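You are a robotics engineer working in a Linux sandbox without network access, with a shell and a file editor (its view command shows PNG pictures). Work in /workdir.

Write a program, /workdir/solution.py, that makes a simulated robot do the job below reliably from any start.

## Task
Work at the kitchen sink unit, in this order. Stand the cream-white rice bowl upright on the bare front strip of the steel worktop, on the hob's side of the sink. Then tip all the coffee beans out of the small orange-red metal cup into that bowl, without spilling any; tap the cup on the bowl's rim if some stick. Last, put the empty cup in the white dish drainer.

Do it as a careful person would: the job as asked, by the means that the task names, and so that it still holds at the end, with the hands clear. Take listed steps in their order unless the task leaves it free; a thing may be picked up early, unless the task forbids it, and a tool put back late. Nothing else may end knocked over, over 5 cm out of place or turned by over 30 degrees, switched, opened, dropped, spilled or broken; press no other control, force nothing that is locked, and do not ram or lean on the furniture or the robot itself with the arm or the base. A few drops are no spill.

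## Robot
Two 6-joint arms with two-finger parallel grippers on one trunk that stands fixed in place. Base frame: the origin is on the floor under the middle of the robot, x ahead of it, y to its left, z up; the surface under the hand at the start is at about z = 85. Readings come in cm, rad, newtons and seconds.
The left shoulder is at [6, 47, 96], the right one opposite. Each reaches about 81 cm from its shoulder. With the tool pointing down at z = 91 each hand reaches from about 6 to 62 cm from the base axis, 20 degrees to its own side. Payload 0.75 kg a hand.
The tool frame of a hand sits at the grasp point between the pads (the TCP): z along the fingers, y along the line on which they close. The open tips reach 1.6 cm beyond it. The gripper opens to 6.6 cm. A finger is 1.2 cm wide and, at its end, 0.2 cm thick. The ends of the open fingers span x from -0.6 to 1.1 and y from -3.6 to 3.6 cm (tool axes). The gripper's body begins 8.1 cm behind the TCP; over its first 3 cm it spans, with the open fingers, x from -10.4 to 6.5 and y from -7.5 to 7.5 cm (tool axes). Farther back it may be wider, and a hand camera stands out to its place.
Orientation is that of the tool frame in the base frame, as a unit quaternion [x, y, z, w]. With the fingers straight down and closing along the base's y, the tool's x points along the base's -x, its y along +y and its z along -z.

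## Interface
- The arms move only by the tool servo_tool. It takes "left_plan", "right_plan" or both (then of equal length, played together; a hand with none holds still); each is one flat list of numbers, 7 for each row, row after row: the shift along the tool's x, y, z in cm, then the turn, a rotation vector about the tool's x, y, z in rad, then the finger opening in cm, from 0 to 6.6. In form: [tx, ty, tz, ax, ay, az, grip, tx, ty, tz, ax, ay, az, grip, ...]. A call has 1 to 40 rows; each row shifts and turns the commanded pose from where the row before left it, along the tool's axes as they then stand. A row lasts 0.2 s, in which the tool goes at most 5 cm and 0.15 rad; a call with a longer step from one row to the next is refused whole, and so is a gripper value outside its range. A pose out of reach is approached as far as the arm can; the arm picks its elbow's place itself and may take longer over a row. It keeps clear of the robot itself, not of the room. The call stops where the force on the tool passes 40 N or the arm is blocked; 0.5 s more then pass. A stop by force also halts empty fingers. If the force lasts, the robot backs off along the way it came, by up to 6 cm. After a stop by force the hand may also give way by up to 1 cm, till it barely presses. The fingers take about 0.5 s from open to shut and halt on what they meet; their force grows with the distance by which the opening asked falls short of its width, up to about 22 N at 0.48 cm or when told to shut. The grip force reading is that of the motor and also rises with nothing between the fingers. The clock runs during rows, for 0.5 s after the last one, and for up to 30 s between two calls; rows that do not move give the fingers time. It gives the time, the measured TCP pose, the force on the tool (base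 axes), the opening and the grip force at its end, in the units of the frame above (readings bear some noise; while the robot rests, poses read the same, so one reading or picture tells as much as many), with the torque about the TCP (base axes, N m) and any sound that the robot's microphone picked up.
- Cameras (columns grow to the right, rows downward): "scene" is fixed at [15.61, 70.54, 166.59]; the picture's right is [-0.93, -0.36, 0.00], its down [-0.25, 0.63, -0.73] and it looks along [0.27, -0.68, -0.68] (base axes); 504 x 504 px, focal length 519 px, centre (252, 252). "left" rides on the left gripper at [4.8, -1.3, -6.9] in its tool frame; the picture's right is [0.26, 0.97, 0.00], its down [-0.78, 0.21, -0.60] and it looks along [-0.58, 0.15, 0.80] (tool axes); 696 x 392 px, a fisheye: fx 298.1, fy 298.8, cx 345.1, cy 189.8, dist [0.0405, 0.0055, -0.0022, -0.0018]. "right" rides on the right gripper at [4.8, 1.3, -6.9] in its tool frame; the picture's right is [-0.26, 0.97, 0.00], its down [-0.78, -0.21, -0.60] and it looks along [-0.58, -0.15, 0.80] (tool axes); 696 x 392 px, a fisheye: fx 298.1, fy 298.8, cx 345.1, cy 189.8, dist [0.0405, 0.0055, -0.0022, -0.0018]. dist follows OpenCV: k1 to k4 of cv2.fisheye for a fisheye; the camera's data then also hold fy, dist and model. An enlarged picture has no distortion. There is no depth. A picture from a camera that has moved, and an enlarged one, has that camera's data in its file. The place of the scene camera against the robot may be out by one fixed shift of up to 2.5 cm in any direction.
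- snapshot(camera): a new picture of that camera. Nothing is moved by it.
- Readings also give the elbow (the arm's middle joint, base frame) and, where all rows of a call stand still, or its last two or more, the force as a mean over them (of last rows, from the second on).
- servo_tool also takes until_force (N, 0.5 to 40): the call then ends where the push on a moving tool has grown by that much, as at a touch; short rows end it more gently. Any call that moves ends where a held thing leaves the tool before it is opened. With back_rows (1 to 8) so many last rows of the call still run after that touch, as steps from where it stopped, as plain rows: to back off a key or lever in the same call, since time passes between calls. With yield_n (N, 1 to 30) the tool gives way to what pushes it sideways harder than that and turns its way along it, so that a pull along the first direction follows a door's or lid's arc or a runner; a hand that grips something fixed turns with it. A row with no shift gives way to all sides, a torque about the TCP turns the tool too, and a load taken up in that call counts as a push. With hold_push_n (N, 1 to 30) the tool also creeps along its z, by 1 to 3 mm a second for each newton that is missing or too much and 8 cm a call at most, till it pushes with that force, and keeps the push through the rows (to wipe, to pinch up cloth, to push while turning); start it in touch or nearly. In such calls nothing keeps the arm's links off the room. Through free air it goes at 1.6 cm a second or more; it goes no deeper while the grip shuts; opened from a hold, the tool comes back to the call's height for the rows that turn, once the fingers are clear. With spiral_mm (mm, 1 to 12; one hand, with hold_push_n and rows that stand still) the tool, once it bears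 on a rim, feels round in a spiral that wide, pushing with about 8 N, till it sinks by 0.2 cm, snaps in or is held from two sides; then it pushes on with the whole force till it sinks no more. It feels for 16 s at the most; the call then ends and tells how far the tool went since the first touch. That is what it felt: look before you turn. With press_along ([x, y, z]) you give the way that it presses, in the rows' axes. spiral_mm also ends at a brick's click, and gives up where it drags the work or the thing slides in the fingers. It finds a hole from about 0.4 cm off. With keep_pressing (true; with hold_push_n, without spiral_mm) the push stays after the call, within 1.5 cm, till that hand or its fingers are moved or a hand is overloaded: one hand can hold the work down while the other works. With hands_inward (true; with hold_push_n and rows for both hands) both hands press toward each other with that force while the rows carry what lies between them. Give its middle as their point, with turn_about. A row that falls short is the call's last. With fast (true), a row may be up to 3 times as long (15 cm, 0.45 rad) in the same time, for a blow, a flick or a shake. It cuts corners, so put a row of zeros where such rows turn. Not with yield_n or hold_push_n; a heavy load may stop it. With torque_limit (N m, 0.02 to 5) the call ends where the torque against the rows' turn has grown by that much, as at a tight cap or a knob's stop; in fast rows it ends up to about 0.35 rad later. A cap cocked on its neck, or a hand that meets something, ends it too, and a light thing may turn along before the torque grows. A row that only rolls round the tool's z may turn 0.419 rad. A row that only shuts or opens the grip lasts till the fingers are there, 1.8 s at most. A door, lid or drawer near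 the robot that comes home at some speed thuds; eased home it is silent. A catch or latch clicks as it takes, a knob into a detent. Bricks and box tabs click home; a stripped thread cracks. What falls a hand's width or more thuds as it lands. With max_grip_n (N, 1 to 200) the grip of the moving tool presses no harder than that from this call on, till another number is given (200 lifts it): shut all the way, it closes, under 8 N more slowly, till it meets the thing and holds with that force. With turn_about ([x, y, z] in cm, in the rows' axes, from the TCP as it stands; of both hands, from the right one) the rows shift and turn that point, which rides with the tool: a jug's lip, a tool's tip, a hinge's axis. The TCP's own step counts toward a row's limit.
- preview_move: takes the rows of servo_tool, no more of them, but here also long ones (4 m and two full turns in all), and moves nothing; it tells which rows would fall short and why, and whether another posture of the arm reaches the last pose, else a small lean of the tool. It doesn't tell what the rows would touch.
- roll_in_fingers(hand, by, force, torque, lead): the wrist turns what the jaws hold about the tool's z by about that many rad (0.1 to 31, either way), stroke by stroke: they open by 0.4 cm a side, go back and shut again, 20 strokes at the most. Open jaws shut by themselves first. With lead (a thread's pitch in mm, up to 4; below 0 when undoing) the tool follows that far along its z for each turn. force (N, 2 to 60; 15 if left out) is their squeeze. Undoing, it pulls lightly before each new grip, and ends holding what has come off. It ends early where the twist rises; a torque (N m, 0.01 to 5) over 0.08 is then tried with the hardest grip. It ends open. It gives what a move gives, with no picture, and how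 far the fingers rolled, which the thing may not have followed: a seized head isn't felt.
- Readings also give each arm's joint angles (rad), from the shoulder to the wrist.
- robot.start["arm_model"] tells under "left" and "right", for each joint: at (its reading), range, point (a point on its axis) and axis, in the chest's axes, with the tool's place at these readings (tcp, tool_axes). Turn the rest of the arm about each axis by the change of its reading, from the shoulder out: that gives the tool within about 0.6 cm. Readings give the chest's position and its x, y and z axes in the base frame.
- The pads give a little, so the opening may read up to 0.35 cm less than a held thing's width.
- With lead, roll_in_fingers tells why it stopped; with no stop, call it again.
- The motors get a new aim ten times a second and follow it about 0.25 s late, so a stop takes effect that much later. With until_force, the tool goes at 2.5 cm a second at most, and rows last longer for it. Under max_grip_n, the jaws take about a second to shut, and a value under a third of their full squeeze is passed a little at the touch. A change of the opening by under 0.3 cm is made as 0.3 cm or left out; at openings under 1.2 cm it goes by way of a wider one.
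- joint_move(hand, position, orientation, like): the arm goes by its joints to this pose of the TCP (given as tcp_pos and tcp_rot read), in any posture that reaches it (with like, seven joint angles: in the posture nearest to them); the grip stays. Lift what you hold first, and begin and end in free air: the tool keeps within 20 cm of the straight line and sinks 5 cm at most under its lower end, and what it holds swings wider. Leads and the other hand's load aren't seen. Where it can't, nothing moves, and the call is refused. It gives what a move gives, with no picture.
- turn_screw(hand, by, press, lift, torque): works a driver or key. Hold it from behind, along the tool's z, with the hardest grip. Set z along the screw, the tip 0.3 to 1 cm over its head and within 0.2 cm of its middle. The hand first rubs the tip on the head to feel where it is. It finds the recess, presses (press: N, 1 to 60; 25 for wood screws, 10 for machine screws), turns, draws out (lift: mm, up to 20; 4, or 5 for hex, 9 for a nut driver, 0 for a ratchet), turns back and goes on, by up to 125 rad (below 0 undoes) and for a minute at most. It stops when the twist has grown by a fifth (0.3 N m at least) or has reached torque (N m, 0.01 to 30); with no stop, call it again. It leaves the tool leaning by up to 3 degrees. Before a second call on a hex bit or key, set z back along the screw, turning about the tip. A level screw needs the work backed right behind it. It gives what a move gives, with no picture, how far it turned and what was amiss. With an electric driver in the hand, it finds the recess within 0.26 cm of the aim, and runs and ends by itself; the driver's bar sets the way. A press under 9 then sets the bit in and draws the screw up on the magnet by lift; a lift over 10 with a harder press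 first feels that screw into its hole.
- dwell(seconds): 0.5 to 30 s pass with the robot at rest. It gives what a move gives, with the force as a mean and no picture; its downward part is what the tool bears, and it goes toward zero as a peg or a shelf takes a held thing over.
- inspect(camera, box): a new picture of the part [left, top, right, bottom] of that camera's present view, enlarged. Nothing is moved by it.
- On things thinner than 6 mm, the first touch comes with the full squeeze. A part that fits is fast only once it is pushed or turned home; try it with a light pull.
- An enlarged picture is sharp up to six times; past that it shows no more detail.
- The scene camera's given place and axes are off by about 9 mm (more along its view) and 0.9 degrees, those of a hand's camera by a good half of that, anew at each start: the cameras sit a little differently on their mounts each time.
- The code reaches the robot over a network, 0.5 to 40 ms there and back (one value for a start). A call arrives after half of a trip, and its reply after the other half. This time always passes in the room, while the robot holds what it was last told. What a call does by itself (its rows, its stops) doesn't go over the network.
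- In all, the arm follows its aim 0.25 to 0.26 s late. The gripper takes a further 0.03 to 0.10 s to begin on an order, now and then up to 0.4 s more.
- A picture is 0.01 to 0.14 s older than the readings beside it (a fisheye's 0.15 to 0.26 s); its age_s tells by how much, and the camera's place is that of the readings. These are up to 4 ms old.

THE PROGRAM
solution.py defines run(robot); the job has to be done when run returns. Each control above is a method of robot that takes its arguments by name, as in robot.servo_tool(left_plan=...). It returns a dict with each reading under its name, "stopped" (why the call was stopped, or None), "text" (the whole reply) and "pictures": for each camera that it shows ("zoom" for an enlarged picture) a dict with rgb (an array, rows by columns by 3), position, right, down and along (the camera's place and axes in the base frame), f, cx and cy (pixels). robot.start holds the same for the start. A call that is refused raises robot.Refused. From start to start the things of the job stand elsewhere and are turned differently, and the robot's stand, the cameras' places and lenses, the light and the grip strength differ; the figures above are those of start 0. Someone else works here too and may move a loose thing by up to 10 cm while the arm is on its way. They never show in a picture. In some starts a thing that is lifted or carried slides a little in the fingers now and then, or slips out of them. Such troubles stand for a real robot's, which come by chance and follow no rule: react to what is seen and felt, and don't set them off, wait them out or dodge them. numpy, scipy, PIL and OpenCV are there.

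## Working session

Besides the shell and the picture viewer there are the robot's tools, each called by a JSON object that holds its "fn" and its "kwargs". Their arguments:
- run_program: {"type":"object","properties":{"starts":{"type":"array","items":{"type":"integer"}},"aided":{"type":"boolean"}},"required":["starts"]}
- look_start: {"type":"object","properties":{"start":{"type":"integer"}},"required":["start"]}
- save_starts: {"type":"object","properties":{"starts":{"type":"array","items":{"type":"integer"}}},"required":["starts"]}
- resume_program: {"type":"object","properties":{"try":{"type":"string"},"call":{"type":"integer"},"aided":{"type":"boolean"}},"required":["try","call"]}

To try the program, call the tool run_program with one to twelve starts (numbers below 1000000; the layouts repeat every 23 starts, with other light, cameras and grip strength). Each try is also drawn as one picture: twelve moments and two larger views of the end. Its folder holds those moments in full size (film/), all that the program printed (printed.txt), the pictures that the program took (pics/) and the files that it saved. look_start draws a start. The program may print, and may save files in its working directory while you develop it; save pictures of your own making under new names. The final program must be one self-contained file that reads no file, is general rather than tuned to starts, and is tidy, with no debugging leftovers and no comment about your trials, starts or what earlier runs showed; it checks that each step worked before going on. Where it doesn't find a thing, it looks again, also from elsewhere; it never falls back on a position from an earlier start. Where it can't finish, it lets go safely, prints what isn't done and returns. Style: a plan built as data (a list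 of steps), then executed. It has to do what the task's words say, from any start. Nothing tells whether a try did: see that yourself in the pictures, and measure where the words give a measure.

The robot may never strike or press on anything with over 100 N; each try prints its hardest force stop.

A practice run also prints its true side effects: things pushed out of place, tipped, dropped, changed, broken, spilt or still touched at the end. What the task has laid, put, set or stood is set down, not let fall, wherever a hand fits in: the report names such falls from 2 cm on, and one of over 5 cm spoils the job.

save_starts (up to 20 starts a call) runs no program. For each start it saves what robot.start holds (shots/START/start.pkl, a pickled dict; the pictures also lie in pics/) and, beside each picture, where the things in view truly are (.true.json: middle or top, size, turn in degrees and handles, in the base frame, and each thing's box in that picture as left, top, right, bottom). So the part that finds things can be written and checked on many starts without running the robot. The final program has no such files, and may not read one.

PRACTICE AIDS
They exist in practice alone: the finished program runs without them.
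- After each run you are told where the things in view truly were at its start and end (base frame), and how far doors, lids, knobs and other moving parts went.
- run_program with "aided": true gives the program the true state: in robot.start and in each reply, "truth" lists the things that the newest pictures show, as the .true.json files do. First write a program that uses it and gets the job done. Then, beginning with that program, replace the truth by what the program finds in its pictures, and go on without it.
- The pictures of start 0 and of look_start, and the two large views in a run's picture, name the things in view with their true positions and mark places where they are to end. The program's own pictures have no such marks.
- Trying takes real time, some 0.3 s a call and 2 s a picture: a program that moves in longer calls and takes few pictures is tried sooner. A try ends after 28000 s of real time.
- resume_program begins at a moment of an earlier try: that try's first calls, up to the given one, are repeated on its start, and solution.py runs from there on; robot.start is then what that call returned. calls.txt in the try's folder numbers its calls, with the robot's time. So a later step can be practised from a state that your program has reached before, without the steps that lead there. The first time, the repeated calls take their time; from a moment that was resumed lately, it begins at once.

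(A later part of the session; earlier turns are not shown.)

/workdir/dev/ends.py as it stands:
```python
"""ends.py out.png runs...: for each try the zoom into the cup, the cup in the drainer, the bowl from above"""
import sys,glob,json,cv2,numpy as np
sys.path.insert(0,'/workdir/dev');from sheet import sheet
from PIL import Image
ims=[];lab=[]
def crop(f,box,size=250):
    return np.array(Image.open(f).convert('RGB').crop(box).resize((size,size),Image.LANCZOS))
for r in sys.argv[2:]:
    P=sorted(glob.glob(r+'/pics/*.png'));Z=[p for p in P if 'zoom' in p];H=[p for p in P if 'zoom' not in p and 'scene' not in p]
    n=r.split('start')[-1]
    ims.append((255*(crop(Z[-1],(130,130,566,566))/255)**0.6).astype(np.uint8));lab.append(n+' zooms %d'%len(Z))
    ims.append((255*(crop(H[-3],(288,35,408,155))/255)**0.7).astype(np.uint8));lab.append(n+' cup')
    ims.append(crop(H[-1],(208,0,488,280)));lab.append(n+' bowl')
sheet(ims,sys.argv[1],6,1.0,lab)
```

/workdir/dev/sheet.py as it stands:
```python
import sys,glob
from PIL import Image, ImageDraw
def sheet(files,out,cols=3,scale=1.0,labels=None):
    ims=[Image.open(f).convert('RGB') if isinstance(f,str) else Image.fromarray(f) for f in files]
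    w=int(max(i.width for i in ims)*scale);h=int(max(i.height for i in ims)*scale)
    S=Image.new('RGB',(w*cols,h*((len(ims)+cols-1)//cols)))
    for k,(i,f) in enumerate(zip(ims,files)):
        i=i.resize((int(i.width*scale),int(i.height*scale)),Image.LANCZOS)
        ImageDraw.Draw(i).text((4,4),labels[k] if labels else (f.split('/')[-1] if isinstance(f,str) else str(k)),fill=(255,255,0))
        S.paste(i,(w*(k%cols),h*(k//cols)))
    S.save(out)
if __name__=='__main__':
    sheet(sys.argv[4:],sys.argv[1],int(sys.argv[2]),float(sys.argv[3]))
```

View /tmp/e.png

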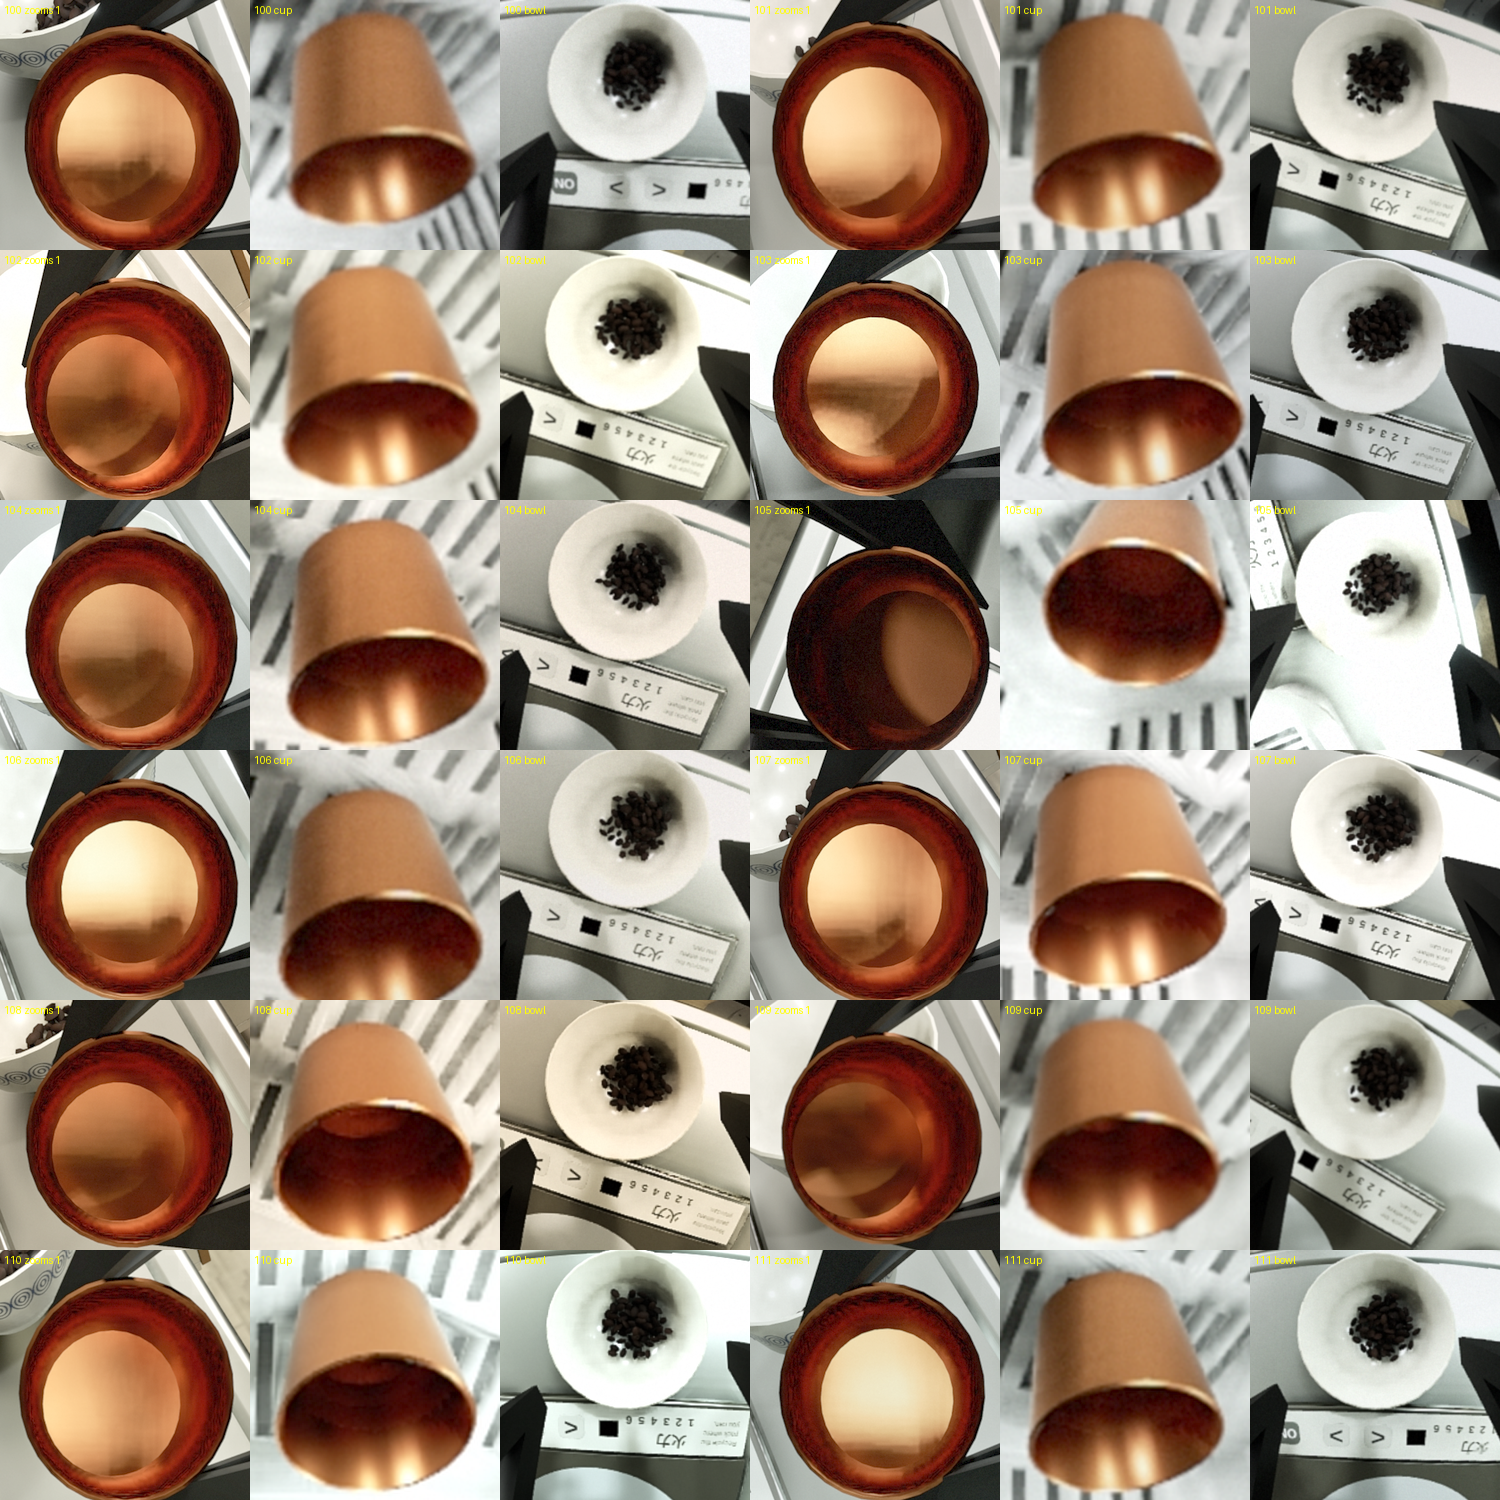

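{"fn": "run_program", "kwargs": {"starts": [112,113,114,115,116,117,118,119,120,121,122,128]}}

```text
start 112: the program ran to its end; ended at 252 s after 189 calls; force stops 0; side effects: none; picture: runs/024_start112/film.png
truly, at the start (base frame, cm): rice bowl middle [51.0, -7.1, 89.0], turned 0.0 degrees; steel worktop top [32.0, -38.0, 85.0], turned 0.0 degrees; coffee bean cup middle [27.4, -17.2, 87.7], turned 9.0 degrees; dish drainer middle [54.7, -7.3, 90.1], turned 8.0 degrees; kitchen tap spout middle [58.8, 24.3, 97.7], turned to 0.0 degrees (shut -35.0, open 35.0); induction hob lower button middle [41.7, -43.2, 86.6], slid to -0.0 (shut 0.0, open 0.2); induction hob higher button middle [41.7, -47.2, 86.6], slid to -0.0 (shut 0.0, open 0.2); dish cloth middle [68.2, 56.4, 90.5], its own corners [[60.1, 49.6, 85.3], [73.9, 48.5, 85.3], [75.7, 62.7, 88.5], [62.0, 62.8, 87.4]], 61% lying open; kitchen tap lever middle [70.7, 26.0, 103.6], turned to -0.0 degrees (shut 0.0, open 25.0); induction hob power button middle [41.7, -52.2, 86.6], slid to -0.0 (shut 0.0, open 0.2); kitchen tap heat collar middle [74.2, 26.5, 100.4], turned to -0.0 degrees (shut -40.0, open 40.0); drip tub middle [54.7, -7.3, 89.6], turned 8.0 degrees; steel scourer middle [73.7, 39.5, 87.2], turned 9.0 degrees
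truly, at the end (base frame, cm): rice bowl middle [32.6, -37.8, 88.0], turned -72.0 degrees; steel worktop top [32.0, -38.0, 85.0], turned 0.0 degrees; coffee bean cup middle [61.2, -9.3, 88.5], turned -21.0 degrees; dish drainer middle [54.7, -7.3, 90.1], turned 8.0 degrees; induction hob lower button middle [41.7, -43.2, 86.6], slid to -0.0 (shut 0.0, open 0.2); induction hob higher button middle [41.7, -47.2, 86.6], slid to -0.0 (shut 0.0, open 0.2); induction hob power button middle [41.7, -52.2, 86.6], slid to -0.0 (shut 0.0, open 0.2); kitchen tap spout middle [58.8, 24.3, 97.7], turned to 0.0 degrees (shut -35.0, open 35.0); kitchen light switch middle [21.3, -88.3, 122.3], turned to 5.0 degrees (shut -5.0, open 5.0)
truly, parts that move: kitchen tap spout turns from -35 (shut) to 35 (open) degrees: 0 at the start, 0 to 0 on the way, 0 at the end; induction hob lower button slides from 0 (shut) to 2 (open) mm: -0 at the start, -0 to -0 on the way, -0 at the end; induction hob higher button slides from 0 (shut) to 2 (open) mm: -0 at the start, -0 to -0 on the way, -0 at the end; kitchen tap lever turns from 0 (shut) to 25 (open) degrees: -0 at the start, -0 to -0 on the way, -0 at the end; induction hob power button slides from 0 (shut) to 2 (open) mm: -0 at the start, -0 to -0 on the way, -0 at the end; kitchen tap heat collar turns from -40 (shut) to 40 (open) degrees: -0 at the start, -0 to -0 on the way, -0 at the end; window crescent latch turns from 0 (shut) to 170 (open) degrees: -0 at the start, -0 to -0 on the way, -0 at the end; kitchen light switch turns from -5 (shut) to 5 (open) degrees: 5 at the start, 5 to 5 on the way, 5 at the end
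The job is done.

start 113: the program ran to its end; ended at 254 s after 193 calls; force stops 0; side effects: none; picture: runs/024_start113/film.png
truly, at the start (base frame, cm): rice bowl middle [51.0, -2.1, 89.0], turned 0.0 degrees; steel worktop top [32.0, -33.0, 85.0], turned 0.0 degrees; coffee bean cup middle [29.1, -14.4, 87.5], turned 95.0 degrees; dish drainer middle [54.7, -2.3, 90.1], turned 8.0 degrees; induction hob lower button middle [41.7, -38.2, 86.6], slid to -0.0 (shut 0.0, open 0.2); kitchen tap spout middle [58.8, 29.3, 97.7], turned to 0.0 degrees (shut -35.0, open 35.0); induction hob higher button middle [41.7, -42.2, 86.6], slid to -0.0 (shut 0.0, open 0.2); induction hob power button middle [41.7, -47.2, 86.6], slid to -0.0 (shut 0.0, open 0.2)
truly, at the end (base frame, cm): rice bowl middle [32.5, -35.4, 88.0], turned -66.0 degrees; steel worktop top [32.0, -33.0, 85.0], turned 0.0 degrees; coffee bean cup middle [59.6, -2.8, 88.6], turned 68.0 degrees; dish drainer middle [54.7, -2.3, 90.1], turned 8.0 degrees; induction hob higher button middle [41.7, -42.2, 86.6], slid to -0.0 (shut 0.0, open 0.2); induction hob power button middle [41.7, -47.2, 86.6], slid to -0.0 (shut 0.0, open 0.2); induction hob lower button middle [41.7, -38.2, 86.6], slid to -0.0 (shut 0.0, open 0.2); kitchen light switch middle [21.3, -83.3, 122.3], turned to 5.0 degrees (shut -5.0, open 5.0); kitchen tap spout middle [58.8, 29.3, 97.7], turned to 0.0 degrees (shut -35.0, open 35.0)
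truly, parts that move: induction hob lower button slides from 0 (shut) to 2 (open) mm: -0 at the start, -0 to -0 on the way, -0 at the end; kitchen tap spout turns from -35 (shut) to 35 (open) degrees: 0 at the start, 0 to 0 on the way, 0 at the end; induction hob higher button slides from 0 (shut) to 2 (open) mm: -0 at the start, -0 to -0 on the way, -0 at the end; induction hob power button slides from 0 (shut) to 2 (open) mm: -0 at the start, -0 to -0 on the way, -0 at the end; kitchen tap lever turns from 0 (shut) to 25 (open) degrees: -0 at the start, -0 to -0 on the way, -0 at the end; window crescent latch turns from 0 (shut) to 170 (open) degrees: -0 at the start, -0 to -0 on the way, -0 at the end; kitchen tap heat collar turns from -40 (shut) to 40 (open) degrees: -0 at the start, -0 to -0 on the way, -0 at the end; kitchen light switch turns from -5 (shut) to 5 (open) degrees: 5 at the start, 5 to 5 on the way, 5 at the end
The job is done.

start 114: the program ran to its end; ended at 262 s after 196 calls; force stops 0; side effects: none; picture: runs/024_start114/film.png
truly, at the start (base frame, cm): rice bowl middle [56.0, 2.9, 89.0], turned 0.0 degrees; steel worktop top [37.0, -28.0, 85.0], turned 0.0 degrees; coffee bean cup middle [33.7, -15.5, 87.5], turned 158.0 degrees; dish drainer middle [59.7, 2.7, 90.1], turned 8.0 degrees; induction hob lower button middle [46.7, -33.2, 86.6], slid to -0.0 (shut 0.0, open 0.2); drip tub middle [59.7, 2.7, 89.6], turned 8.0 degrees; induction hob higher button middle [46.7, -37.2, 86.6], slid to -0.0 (shut 0.0, open 0.2)
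truly, at the end (base frame, cm): rice bowl middle [37.7, -35.9, 88.0], turned 1.0 degrees; coffee bean cup middle [61.1, 5.8, 88.7], turned -163.0 degrees; dish drainer middle [59.7, 2.7, 90.1], turned 8.0 degrees; kitchen light switch middle [26.3, -78.3, 122.3], turned to 5.0 degrees (shut -5.0, open 5.0); induction hob power button middle [46.7, -42.2, 86.6], slid to -0.0 (shut 0.0, open 0.2); induction hob higher button middle [46.7, -37.2, 86.6], slid to -0.0 (shut 0.0, open 0.2); induction hob lower button middle [46.7, -33.2, 86.6], slid to -0.0 (shut 0.0, open 0.2)
truly, parts that move: induction hob lower button slides from 0 (shut) to 2 (open) mm: -0 at the start, -0 to -0 on the way, -0 at the end; induction hob higher button slides from 0 (shut) to 2 (open) mm: -0 at the start, -0 to -0 on the way, -0 at the end; kitchen tap spout turns from -35 (shut) to 35 (open) degrees: 0 at the start, 0 to 0 on the way, 0 at the end; induction hob power button slides from 0 (shut) to 2 (open) mm: -0 at the start, -0 to -0 on the way, -0 at the end; kitchen light switch turns from -5 (shut) to 5 (open) degrees: 5 at the start, 5 to 5 on the way, 5 at the end; kitchen tap lever turns from 0 (shut) to 25 (open) degrees: -0 at the start, -0 to -0 on the way, -0 at the end; kitchen tap heat collar turns from -40 (shut) to 40 (open) degrees: -0 at the start, -0 to -0 on the way, -0 at the end; window crescent latch turns from 0 (shut) to 170 (open) degrees: -0 at the start, -0 to -0 on the way, -0 at the end
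The job is done.

start 115: the program ran to its end; ended at 265 s after 194 calls; force stops 0; side effects: none; picture: runs/024_start115/film.png
truly, at the start (base frame, cm): rice bowl middle [56.0, 2.9, 89.0], turned 0.0 degrees; steel worktop top [37.0, -28.0, 85.0], turned 0.0 degrees; coffee bean cup middle [33.0, -12.7, 87.5], turned -54.0 degrees; dish drainer middle [59.7, 2.7, 90.1], turned 8.0 degrees; induction hob lower button middle [46.7, -33.2, 86.6], slid to -0.0 (shut 0.0, open 0.2); induction hob higher button middle [46.7, -37.2, 86.6], slid to -0.0 (shut 0.0, open 0.2); kitchen tap spout middle [63.8, 34.3, 97.7], turned to 0.0 degrees (shut -35.0, open 35.0); induction hob power button middle [46.7, -42.2, 86.6], slid to -0.0 (shut 0.0, open 0.2)
truly, at the end (base frame, cm): rice bowl middle [37.7, -32.2, 88.0], turned -2.0 degrees; steel worktop top [37.0, -28.0, 85.0], turned 0.0 degrees; coffee bean cup middle [59.3, 6.0, 88.7], turned -10.0 degrees; dish drainer middle [59.7, 2.7, 90.1], turned 8.0 degrees; kitchen light switch middle [26.3, -78.3, 122.3], turned to 5.0 degrees (shut -5.0, open 5.0); induction hob power button middle [46.7, -42.2, 86.6], slid to -0.0 (shut 0.0, open 0.2); induction hob higher button middle [46.7, -37.2, 86.6], slid to -0.0 (shut 0.0, open 0.2); induction hob lower button middle [46.7, -33.2, 86.6], slid to -0.0 (shut 0.0, open 0.2); kitchen tap spout middle [63.8, 34.3, 97.7], turned to 0.0 degrees (shut -35.0, open 35.0)
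truly, parts that move: induction hob lower button slides from 0 (shut) to 2 (open) mm: -0 at the start, -0 to -0 on the way, -0 at the end; induction hob higher button slides from 0 (shut) to 2 (open) mm: -0 at the start, -0 to -0 on the way, -0 at the end; kitchen tap spout turns from -35 (shut) to 35 (open) degrees: 0 at the start, 0 to 0 on the way, 0 at the end; induction hob power button slides from 0 (shut) to 2 (open) mm: -0 at the start, -0 to -0 on the way, -0 at the end; kitchen tap lever turns from 0 (shut) to 25 (open) degrees: -0 at the start, -0 to -0 on the way, -0 at the end; kitchen light switch turns from -5 (shut) to 5 (open) degrees: 5 at the start, 5 to 5 on the way, 5 at the end
The job is done.

start 116: the program ran to its end; ended at 258 s after 194 calls; force stops 0; side effects: none; picture: runs/024_start116/film.png
truly, at the start (base frame, cm): rice bowl middle [51.0, 2.9, 89.0], turned 0.0 degrees; steel worktop top [32.0, -28.0, 85.0], turned 0.0 degrees; coffee bean cup middle [27.3, 0.9, 87.7], turned 137.0 degrees; dish drainer middle [54.7, 2.7, 90.1], turned 8.0 degrees; induction hob lower button middle [41.7, -33.2, 86.6], slid to -0.0 (shut 0.0, open 0.2); drip tub middle [54.7, 2.7, 89.6], turned 8.0 degrees; induction hob higher button middle [41.7, -37.2, 86.6], slid to -0.0 (shut 0.0, open 0.2); kitchen tap spout middle [58.8, 34.3, 97.7], turned to 0.0 degrees (shut -35.0, open 35.0)
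truly, at the end (base frame, cm): rice bowl middle [32.1, -28.0, 88.0], turned -34.0 degrees; steel worktop top [32.0, -28.0, 85.0], turned 0.0 degrees; coffee bean cup middle [55.5, 3.2, 88.6], turned 122.0 degrees; dish drainer middle [54.7, 2.7, 90.1], turned 8.0 degrees; induction hob power button middle [41.7, -42.2, 86.6], slid to -0.0 (shut 0.0, open 0.2); induction hob higher button middle [41.7, -37.2, 86.6], slid to -0.0 (shut 0.0, open 0.2); induction hob lower button middle [41.7, -33.2, 86.6], slid to -0.0 (shut 0.0, open 0.2); kitchen light switch middle [21.3, -78.3, 122.3], turned to 5.0 degrees (shut -5.0, open 5.0)
truly, parts that move: induction hob lower button slides from 0 (shut) to 2 (open) mm: -0 at the start, -0 to -0 on the way, -0 at the end; induction hob higher button slides from 0 (shut) to 2 (open) mm: -0 at the start, -0 to -0 on the way, -0 at the end; kitchen tap spout turns from -35 (shut) to 35 (open) degrees: 0 at the start, 0 to 0 on the way, 0 at the end; induction hob power button slides from 0 (shut) to 2 (open) mm: -0 at the start, -0 to -0 on the way, -0 at the end; kitchen tap lever turns from 0 (shut) to 25 (open) degrees: -0 at the start, -0 to -0 on the way, -0 at the end; window crescent latch turns from 0 (shut) to 170 (open) degrees: -0 at the start, -0 to -0 on the way, -0 at the end; kitchen tap heat collar turns from -40 (shut) to 40 (open) degrees: -0 at the start, -0 to -0 on the way, -0 at the end; kitchen light switch turns from -5 (shut) to 5 (open) degrees: 5 at the start, 5 to 5 on the way, 5 at the end
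The job is done.

start 117: the program ran to its end; ended at 272 s after 195 calls; force stops 0; side effects: none; picture: runs/024_start117/film.png
truly, at the start (base frame, cm): rice bowl middle [51.0, -7.1, 89.0], turned 0.0 degrees; steel worktop top [32.0, -38.0, 85.0], turned 0.0 degrees; coffee bean cup middle [28.2, -4.4, 87.5], turned 148.0 degrees; dish drainer middle [54.7, -7.3, 90.1], turned 8.0 degrees; induction hob lower button middle [41.7, -43.2, 86.6], slid to -0.0 (shut 0.0, open 0.2); drip tub middle [54.7, -7.3, 89.6], turned 8.0 degrees; kitchen tap spout middle [58.8, 24.3, 97.7], turned to 0.0 degrees (shut -35.0, open 35.0); induction hob higher button middle [41.7, -47.2, 86.6], slid to -0.0 (shut 0.0, open 0.2)
truly, at the end (base frame, cm): rice bowl middle [32.5, -38.3, 88.0], turned -83.0 degrees; steel worktop top [32.0, -38.0, 85.0], turned 0.0 degrees; coffee bean cup middle [58.1, -8.1, 88.6], turned 105.0 degrees; dish drainer middle [54.8, -6.9, 90.1], turned 8.0 degrees; induction hob lower button middle [41.7, -43.2, 86.6], slid to -0.0 (shut 0.0, open 0.2); induction hob higher button middle [41.7, -47.2, 86.6], slid to -0.0 (shut 0.0, open 0.2); induction hob power button middle [41.7, -52.2, 86.6], slid to -0.0 (shut 0.0, open 0.2); kitchen tap spout middle [58.8, 24.3, 97.7], turned to 0.0 degrees (shut -35.0, open 35.0); kitchen light switch middle [21.3, -88.3, 122.3], turned to 5.0 degrees (shut -5.0, open 5.0)
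truly, parts that move: induction hob lower button slides from 0 (shut) to 2 (open) mm: -0 at the start, -0 to -0 on the way, -0 at the end; kitchen tap spout turns from -35 (shut) to 35 (open) degrees: 0 at the start, 0 to 0 on the way, 0 at the end; induction hob higher button slides from 0 (shut) to 2 (open) mm: -0 at the start, -0 to -0 on the way, -0 at the end; induction hob power button slides from 0 (shut) to 2 (open) mm: -0 at the start, -0 to -0 on the way, -0 at the end; kitchen tap lever turns from 0 (shut) to 25 (open) degrees: -0 at the start, -0 to -0 on the way, -0 at the end; kitchen tap heat collar turns from -40 (shut) to 40 (open) degrees: -0 at the start, -0 to -0 on the way, -0 at the end; window crescent latch turns from 0 (shut) to 170 (open) degrees: -0 at the start, -0 to -0 on the way, -0 at the end; kitchen light switch turns from -5 (shut) to 5 (open) degrees: 5 at the start, 5 to 5 on the way, 5 at the end
The job is done.

start 118: the program ran to its end; ended at 262 s after 194 calls; force stops 0; side effects: none; picture: runs/024_start118/film.png
truly, at the start (base frame, cm): rice bowl middle [56.0, 2.9, 89.0], turned 0.0 degrees; steel worktop top [37.0, -28.0, 85.0], turned 0.0 degrees; coffee bean cup middle [33.8, -0.7, 87.5], turned -176.0 degrees; dish drainer middle [59.7, 2.7, 90.1], turned 8.0 degrees; induction hob lower button middle [46.7, -33.2, 86.6], slid to -0.0 (shut 0.0, open 0.2); induction hob higher button middle [46.7, -37.2, 86.6], slid to -0.0 (shut 0.0, open 0.2); drip tub middle [59.7, 2.7, 89.6], turned 8.0 degrees
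truly, at the end (base frame, cm): rice bowl middle [37.5, -28.1, 88.0], turned 7.0 degrees; steel worktop top [37.0, -28.0, 85.0], turned 0.0 degrees; coffee bean cup middle [59.5, 6.0, 88.7], turned -140.0 degrees; dish drainer middle [59.7, 2.7, 90.1], turned 8.0 degrees; kitchen light switch middle [26.3, -78.3, 122.3], turned to 5.0 degrees (shut -5.0, open 5.0); induction hob power button middle [46.7, -42.2, 86.6], slid to -0.0 (shut 0.0, open 0.2); induction hob higher button middle [46.7, -37.2, 86.6], slid to -0.0 (shut 0.0, open 0.2); induction hob lower button middle [46.7, -33.2, 86.6], slid to -0.0 (shut 0.0, open 0.2); kitchen tap spout middle [63.8, 34.3, 97.7], turned to 0.0 degrees (shut -35.0, open 35.0)
truly, parts that move: induction hob lower button slides from 0 (shut) to 2 (open) mm: -0 at the start, -0 to -0 on the way, -0 at the end; induction hob higher button slides from 0 (shut) to 2 (open) mm: -0 at the start, -0 to -0 on the way, -0 at the end; kitchen tap spout turns from -35 (shut) to 35 (open) degrees: 0 at the start, 0 to 0 on the way, 0 at the end; induction hob power button slides from 0 (shut) to 2 (open) mm: -0 at the start, -0 to -0 on the way, -0 at the end; kitchen tap lever turns from 0 (shut) to 25 (open) degrees: -0 at the start, -0 to -0 on the way, -0 at the end; kitchen tap heat collar turns from -40 (shut) to 40 (open) degrees: -0 at the start, -0 to -0 on the way, -0 at the end; kitchen light switch turns from -5 (shut) to 5 (open) degrees: 5 at the start, 5 to 5 on the way, 5 at the end
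The job is done.

start 119: the program ran to its end; ended at 320 s after 242 calls; force stops 0; side effects: none; picture: runs/024_start119/film.png
truly, at the start (base frame, cm): rice bowl middle [56.0, -2.1, 89.0], turned 0.0 degrees; steel worktop top [37.0, -33.0, 85.0], turned 0.0 degrees; coffee bean cup middle [33.6, -4.1, 87.5], turned 123.0 degrees; dish drainer middle [59.7, -2.3, 90.1], turned 8.0 degrees; induction hob lower button middle [46.7, -38.2, 86.6], slid to -0.0 (shut 0.0, open 0.2); induction hob higher button middle [46.7, -42.2, 86.6], slid to -0.0 (shut 0.0, open 0.2); kitchen tap spout middle [63.8, 29.3, 97.7], turned to 0.0 degrees (shut -35.0, open 35.0); induction hob power button middle [46.7, -47.2, 86.6], slid to -0.0 (shut 0.0, open 0.2)
truly, at the end (base frame, cm): rice bowl middle [37.6, -33.4, 88.0], turned -30.0 degrees; coffee bean cup middle [61.5, -1.9, 88.6], turned 128.0 degrees; dish drainer middle [59.7, -2.3, 90.1], turned 8.0 degrees; induction hob higher button middle [46.7, -42.2, 86.6], slid to -0.0 (shut 0.0, open 0.2); induction hob power button middle [46.7, -47.2, 86.6], slid to -0.0 (shut 0.0, open 0.2); induction hob lower button middle [46.7, -38.2, 86.6], slid to -0.0 (shut 0.0, open 0.2); kitchen light switch middle [26.3, -83.3, 122.3], turned to 5.0 degrees (shut -5.0, open 5.0)
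truly, parts that move: induction hob lower button slides from 0 (shut) to 2 (open) mm: -0 at the start, -0 to -0 on the way, -0 at the end; induction hob higher button slides from 0 (shut) to 2 (open) mm: -0 at the start, -0 to -0 on the way, -0 at the end; kitchen tap spout turns from -35 (shut) to 35 (open) degrees: 0 at the start, 0 to 0 on the way, 0 at the end; induction hob power button slides from 0 (shut) to 2 (open) mm: -0 at the start, -0 to -0 on the way, -0 at the end; kitchen tap lever turns from 0 (shut) to 25 (open) degrees: -0 at the start, -0 to -0 on the way, -0 at the end; kitchen light switch turns from -5 (shut) to 5 (open) degrees: 5 at the start, 5 to 5 on the way, 5 at the end
Trouble, trying to tip the beans into the bowl: the cup has shifted too far in the fingers.
The job is done.

start 120: the program ran to its end; ended at 247 s after 186 calls; force stops 0; side effects: none; picture: runs/024_start120/film.png
truly, at the start (base frame, cm): rice bowl middle [51.0, -2.1, 89.0], turned 0.0 degrees; steel worktop top [32.0, -33.0, 85.0], turned 0.0 degrees; coffee bean cup middle [27.0, -13.0, 87.7], turned -117.0 degrees; dish drainer middle [54.7, -2.3, 90.1], turned 8.0 degrees; induction hob lower button middle [41.7, -38.2, 86.6], slid to -0.0 (shut 0.0, open 0.2); kitchen tap spout middle [58.8, 29.3, 97.7], turned to 0.0 degrees (shut -35.0, open 35.0); induction hob higher button middle [41.7, -42.2, 86.6], slid to -0.0 (shut 0.0, open 0.2); induction hob power button middle [41.7, -47.2, 86.6], slid to -0.0 (shut 0.0, open 0.2)
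truly, at the end (base frame, cm): rice bowl middle [32.6, -32.5, 88.0], turned -41.0 degrees; steel worktop top [32.0, -33.0, 85.0], turned 0.0 degrees; coffee bean cup middle [60.9, -2.7, 88.6], turned -142.0 degrees; dish drainer middle [54.7, -2.3, 90.1], turned 8.0 degrees; induction hob higher button middle [41.7, -42.2, 86.6], slid to -0.0 (shut 0.0, open 0.2); induction hob power button middle [41.7, -47.2, 86.6], slid to -0.0 (shut 0.0, open 0.2); induction hob lower button middle [41.7, -38.2, 86.6], slid to -0.0 (shut 0.0, open 0.2); kitchen light switch middle [21.3, -83.3, 122.3], turned to 5.0 degrees (shut -5.0, open 5.0); kitchen tap spout middle [58.8, 29.3, 97.7], turned to 0.0 degrees (shut -35.0, open 35.0)
truly, parts that move: induction hob lower button slides from 0 (shut) to 2 (open) mm: -0 at the start, -0 to -0 on the way, -0 at the end; kitchen tap spout turns from -35 (shut) to 35 (open) degrees: 0 at the start, 0 to 0 on the way, 0 at the end; induction hob higher button slides from 0 (shut) to 2 (open) mm: -0 at the start, -0 to -0 on the way, -0 at the end; induction hob power button slides from 0 (shut) to 2 (open) mm: -0 at the start, -0 to -0 on the way, -0 at the end; kitchen tap lever turns from 0 (shut) to 25 (open) degrees: -0 at the start, -0 to -0 on the way, -0 at the end; kitchen tap heat collar turns from -40 (shut) to 40 (open) degrees: -0 at the start, -0 to -0 on the way, -0 at the end; window crescent latch turns from 0 (shut) to 170 (open) degrees: -0 at the start, -0 to -0 on the way, -0 at the end; kitchen light switch turns from -5 (shut) to 5 (open) degrees: 5 at the start, 5 to 5 on the way, 5 at the end
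The job is done.

start 121: the program ran to its end; ended at 262 s after 192 calls; force stops 0; side effects: none; picture: runs/024_start121/film.png
truly, at the start (base frame, cm): rice bowl middle [56.0, -7.1, 89.0], turned 0.0 degrees; steel worktop top [37.0, -38.0, 85.0], turned 0.0 degrees; coffee bean cup middle [32.7, -1.5, 87.7], turned -11.0 degrees; dish drainer middle [59.7, -7.3, 90.1], turned 8.0 degrees; induction hob lower button middle [46.7, -43.2, 86.6], slid to -0.0 (shut 0.0, open 0.2); induction hob higher button middle [46.7, -47.2, 86.6], slid to -0.0 (shut 0.0, open 0.2); induction hob power button middle [46.7, -52.2, 86.6], slid to -0.0 (shut 0.0, open 0.2); kitchen tap spout middle [63.8, 24.3, 97.7], turned to 0.0 degrees (shut -35.0, open 35.0)
truly, at the end (base frame, cm): rice bowl middle [37.3, -38.2, 88.0], turned 0.0 degrees; steel worktop top [37.0, -38.0, 85.0], turned 0.0 degrees; coffee bean cup middle [65.6, -5.3, 88.6], turned -10.0 degrees; dish drainer middle [59.7, -7.3, 90.1], turned 8.0 degrees; induction hob lower button middle [46.7, -43.2, 86.6], slid to -0.0 (shut 0.0, open 0.2); induction hob higher button middle [46.7, -47.2, 86.6], slid to -0.0 (shut 0.0, open 0.2); induction hob power button middle [46.7, -52.2, 86.6], slid to -0.0 (shut 0.0, open 0.2); kitchen light switch middle [26.3, -88.3, 122.3], turned to 5.0 degrees (shut -5.0, open 5.0)
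truly, parts that move: induction hob lower button slides from 0 (shut) to 2 (open) mm: -0 at the start, -0 to -0 on the way, -0 at the end; induction hob higher button slides from 0 (shut) to 2 (open) mm: -0 at the start, -0 to -0 on the way, -0 at the end; induction hob power button slides from 0 (shut) to 2 (open) mm: -0 at the start, -0 to -0 on the way, -0 at the end; kitchen tap spout turns from -35 (shut) to 35 (open) degrees: 0 at the start, 0 to 0 on the way, 0 at the end; kitchen tap lever turns from 0 (shut) to 25 (open) degrees: -0 at the start, -0 to -0 on the way, -0 at the end; kitchen tap heat collar turns from -40 (shut) to 40 (open) degrees: -0 at the start, -0 to -0 on the way, -0 at the end; window crescent latch turns from 0 (shut) to 170 (open) degrees: -0 at the start, -0 to -0 on the way, -0 at the end; kitchen light switch turns from -5 (shut) to 5 (open) degrees: 5 at the start, 5 to 5 on the way, 5 at the end
The job is done.

start 122: the program ran to its end; ended at 260 s after 193 calls; force stops 0; side effects: none; picture: runs/024_start122/film.png
truly, at the start (base frame, cm): rice bowl middle [51.0, -2.1, 89.0], turned 0.0 degrees; steel worktop top [32.0, -33.0, 85.0], turned 0.0 degrees; coffee bean cup middle [26.9, -8.2, 87.8], turned -113.0 degrees; dish drainer middle [54.7, -2.3, 90.1], turned 8.0 degrees; induction hob lower button middle [41.7, -38.2, 86.6], slid to -0.0 (shut 0.0, open 0.2); induction hob higher button middle [41.7, -42.2, 86.6], slid to -0.0 (shut 0.0, open 0.2); kitchen tap spout middle [58.8, 29.3, 97.7], turned to 0.0 degrees (shut -35.0, open 35.0); induction hob power button middle [41.7, -47.2, 86.6], slid to -0.0 (shut 0.0, open 0.2); drip tub middle [54.7, -2.3, 89.6], turned 8.0 degrees
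truly, at the end (base frame, cm): rice bowl middle [32.4, -33.0, 88.0], turned -57.0 degrees; steel worktop top [32.0, -33.0, 85.0], turned 0.0 degrees; coffee bean cup middle [59.9, -5.7, 88.5], turned -157.0 degrees; dish drainer middle [54.7, -2.3, 90.1], turned 8.0 degrees; induction hob higher button middle [41.7, -42.2, 86.6], slid to -0.0 (shut 0.0, open 0.2); induction hob power button middle [41.7, -47.2, 86.6], slid to -0.0 (shut 0.0, open 0.2); induction hob lower button middle [41.7, -38.2, 86.6], slid to -0.0 (shut 0.0, open 0.2); kitchen light switch middle [21.3, -83.3, 122.3], turned to 5.0 degrees (shut -5.0, open 5.0); kitchen tap spout middle [58.8, 29.3, 97.7], turned to 0.0 degrees (shut -35.0, open 35.0)
truly, parts that move: induction hob lower button slides from 0 (shut) to 2 (open) mm: -0 at the start, -0 to -0 on the way, -0 at the end; induction hob higher button slides from 0 (shut) to 2 (open) mm: -0 at the start, -0 to -0 on the way, -0 at the end; kitchen tap spout turns from -35 (shut) to 35 (open) degrees: 0 at the start, 0 to 0 on the way, 0 at the end; induction hob power button slides from 0 (shut) to 2 (open) mm: -0 at the start, -0 to -0 on the way, -0 at the end; kitchen tap lever turns from 0 (shut) to 25 (open) degrees: -0 at the start, -0 to -0 on the way, -0 at the end; window crescent latch turns from 0 (shut) to 170 (open) degrees: -0 at the start, -0 to -0 on the way, -0 at the end; kitchen light switch turns from -5 (shut) to 5 (open) degrees: 5 at the start, 5 to 5 on the way, 5 at the end
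The job is done.

start 128: the program ran to its end; ended at 343 s after 229 calls; force stops 0; side effects: none; picture: runs/024_start128/film.png
truly, at the start (base frame, cm): rice bowl middle [51.0, 17.9, 89.0], turned 0.0 degrees; steel worktop top [32.0, -13.0, 85.0], turned 0.0 degrees; coffee bean cup middle [27.2, 19.8, 87.7], turned 137.0 degrees; dish drainer middle [54.7, 17.7, 90.1], turned 8.0 degrees; induction hob power button middle [41.7, -27.2, 86.6], slid to -0.0 (shut 0.0, open 0.2); induction hob higher button middle [41.7, -22.2, 86.6], slid to -0.0 (shut 0.0, open 0.2); drip tub middle [54.7, 17.7, 89.6], turned 8.0 degrees; induction hob lower button middle [41.7, -18.2, 86.6], slid to -0.0 (shut 0.0, open 0.2)
truly, at the end (base frame, cm): rice bowl middle [33.1, -3.0, 88.0], turned -28.0 degrees; steel worktop top [32.0, -13.0, 85.0], turned 0.0 degrees; coffee bean cup middle [55.3, 16.3, 88.6], turned 99.0 degrees; dish drainer middle [54.7, 17.7, 90.1], turned 8.0 degrees; induction hob power button middle [41.7, -27.2, 86.6], slid to -0.0 (shut 0.0, open 0.2); kitchen tap spout middle [58.8, 49.3, 97.7], turned to 0.0 degrees (shut -35.0, open 35.0); induction hob higher button middle [41.7, -22.2, 86.6], slid to -0.0 (shut 0.0, open 0.2); induction hob lower button middle [41.7, -18.2, 86.6], slid to -0.0 (shut 0.0, open 0.2)
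truly, parts that move: induction hob power button slides from 0 (shut) to 2 (open) mm: -0 at the start, -0 to -0 on the way, -0 at the end; induction hob higher button slides from 0 (shut) to 2 (open) mm: -0 at the start, -0 to -0 on the way, -0 at the end; induction hob lower button slides from 0 (shut) to 2 (open) mm: -0 at the start, -0 to -0 on the way, -0 at the end; kitchen tap spout turns from -35 (shut) to 35 (open) degrees: 0 at the start, 0 to 0 on the way, 0 at the end; kitchen light switch turns from -5 (shut) to 5 (open) degrees: 5 at the start, 5 to 5 on the way, 5 at the end; window crescent latch turns from 0 (shut) to 170 (open) degrees: -0 at the start, -0 to -0 on the way, -0 at the end; kitchen tap lever turns from 0 (shut) to 25 (open) degrees: -0 at the start, -0 to -0 on the way, -0 at the end; kitchen tap heat collar turns from -40 (shut) to 40 (open) degrees: -0 at the start, -0 to -0 on the way, -0 at the end
Trouble, trying to take the bowl: the right arm has no way to move the bowl.
The job is done.
```

```bash
cd /workdir && python3 dev/ends.py /tmp/e.png runs/024_start* && python3 dev/sheet.py /tmp/f.png 6 0.5 $(for r in runs/024_start*; do ls $r/film/11_*; done) && cmp solution.py runs/024_start112/solution.py && cmp solution.py runs/023_start100/solution.py && echo same
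```

```text
same
```

View /tmp/e.png

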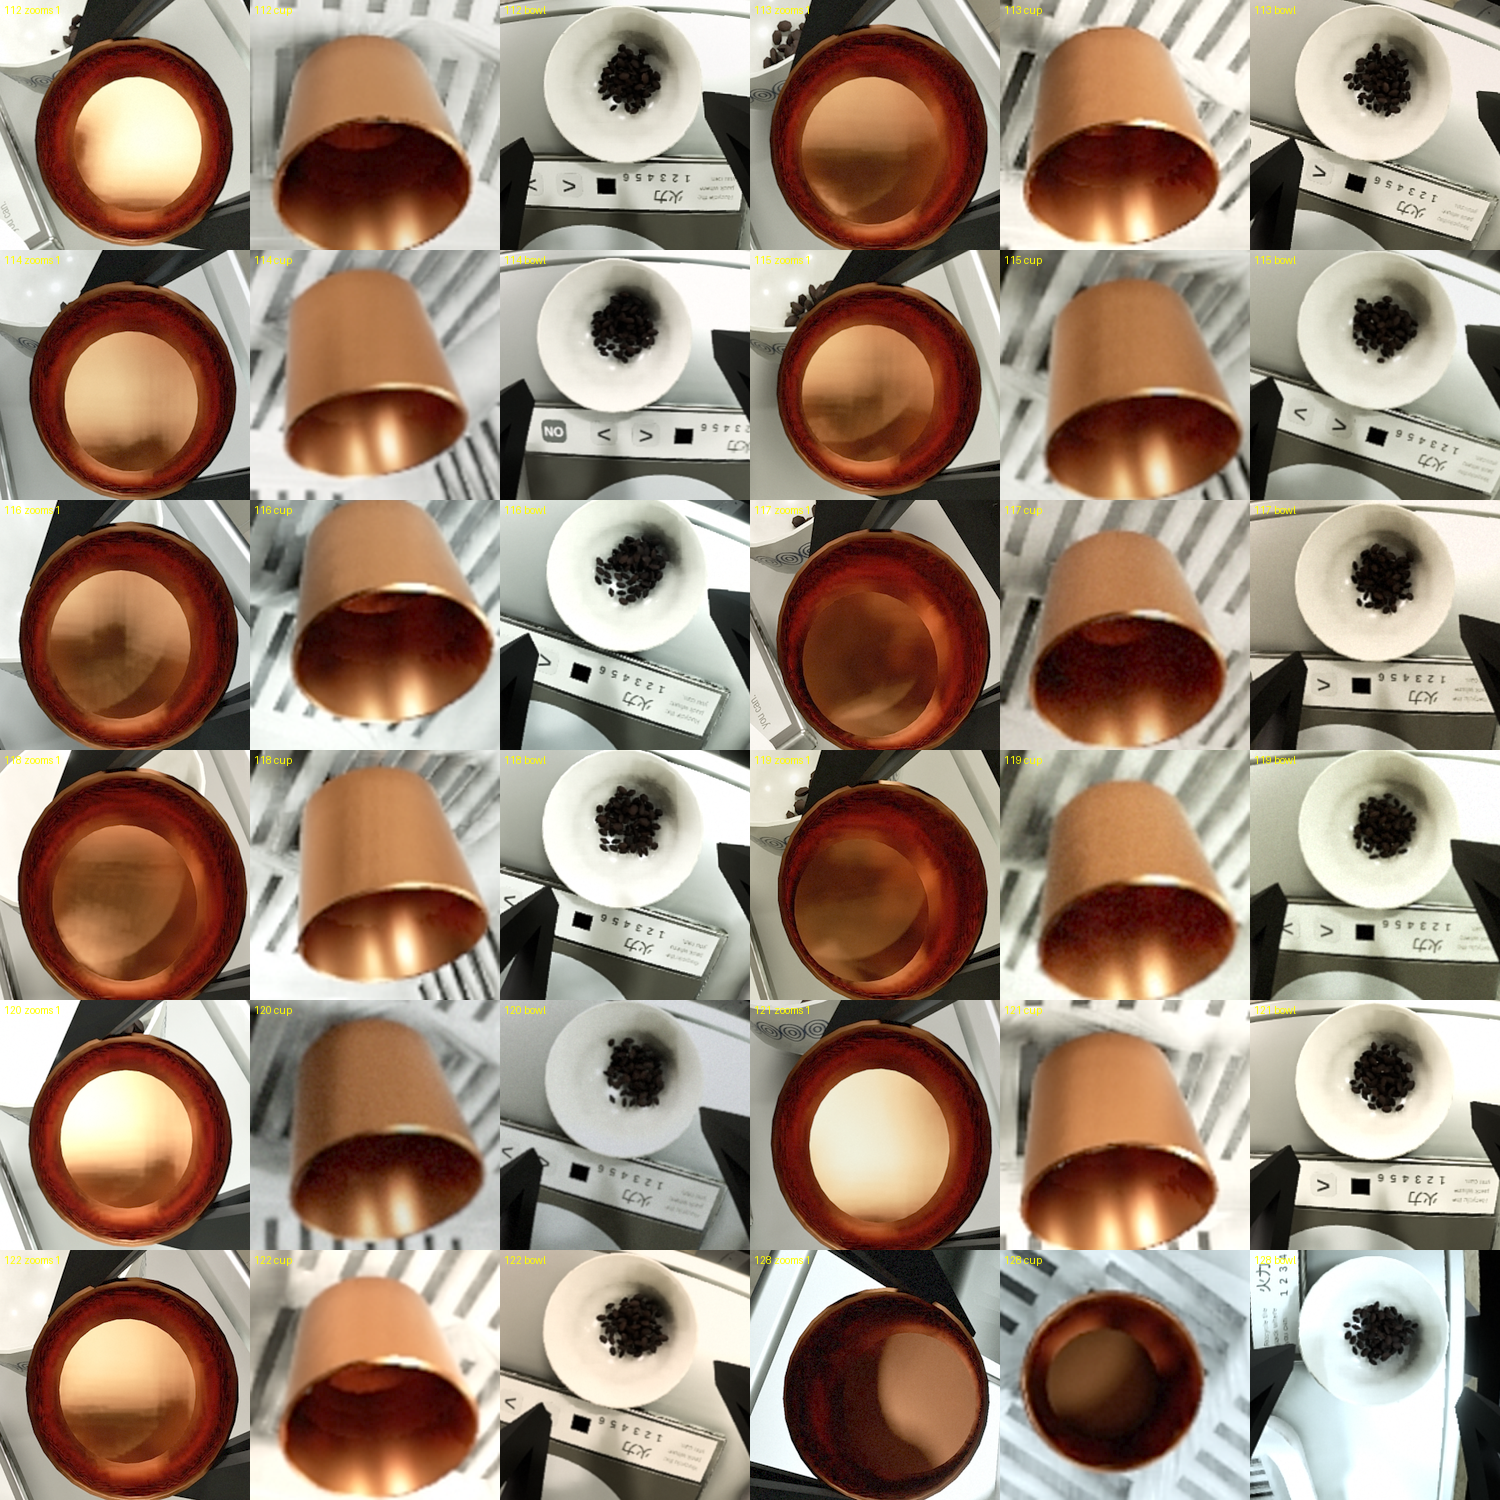

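View /tmp/f.png

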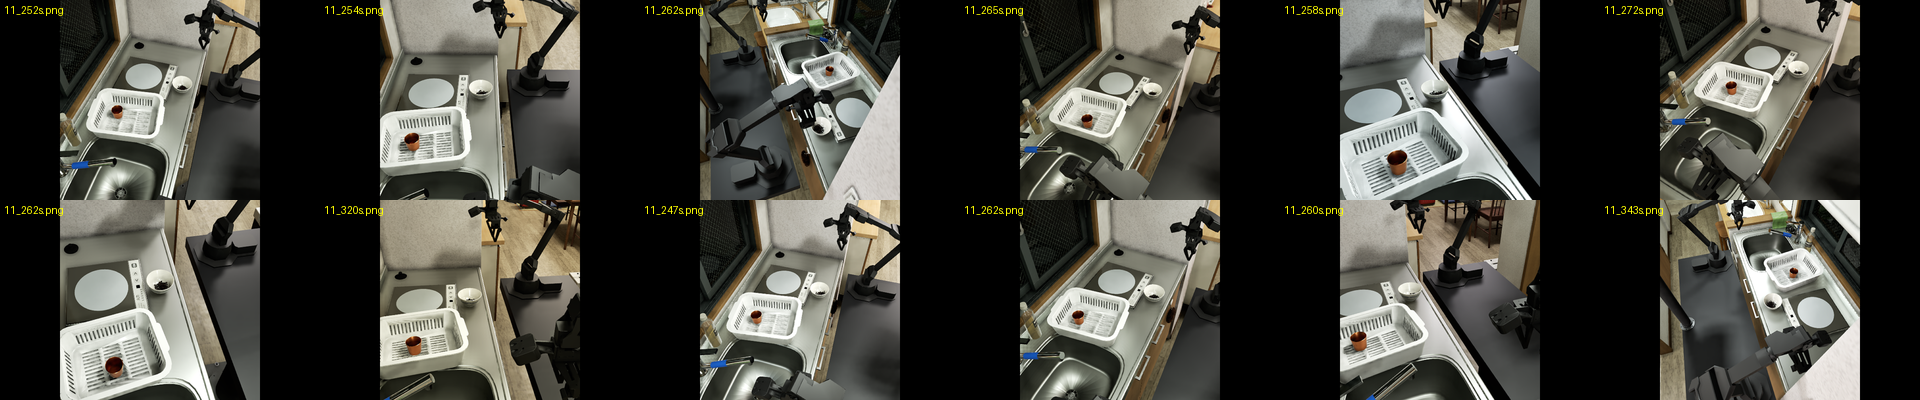

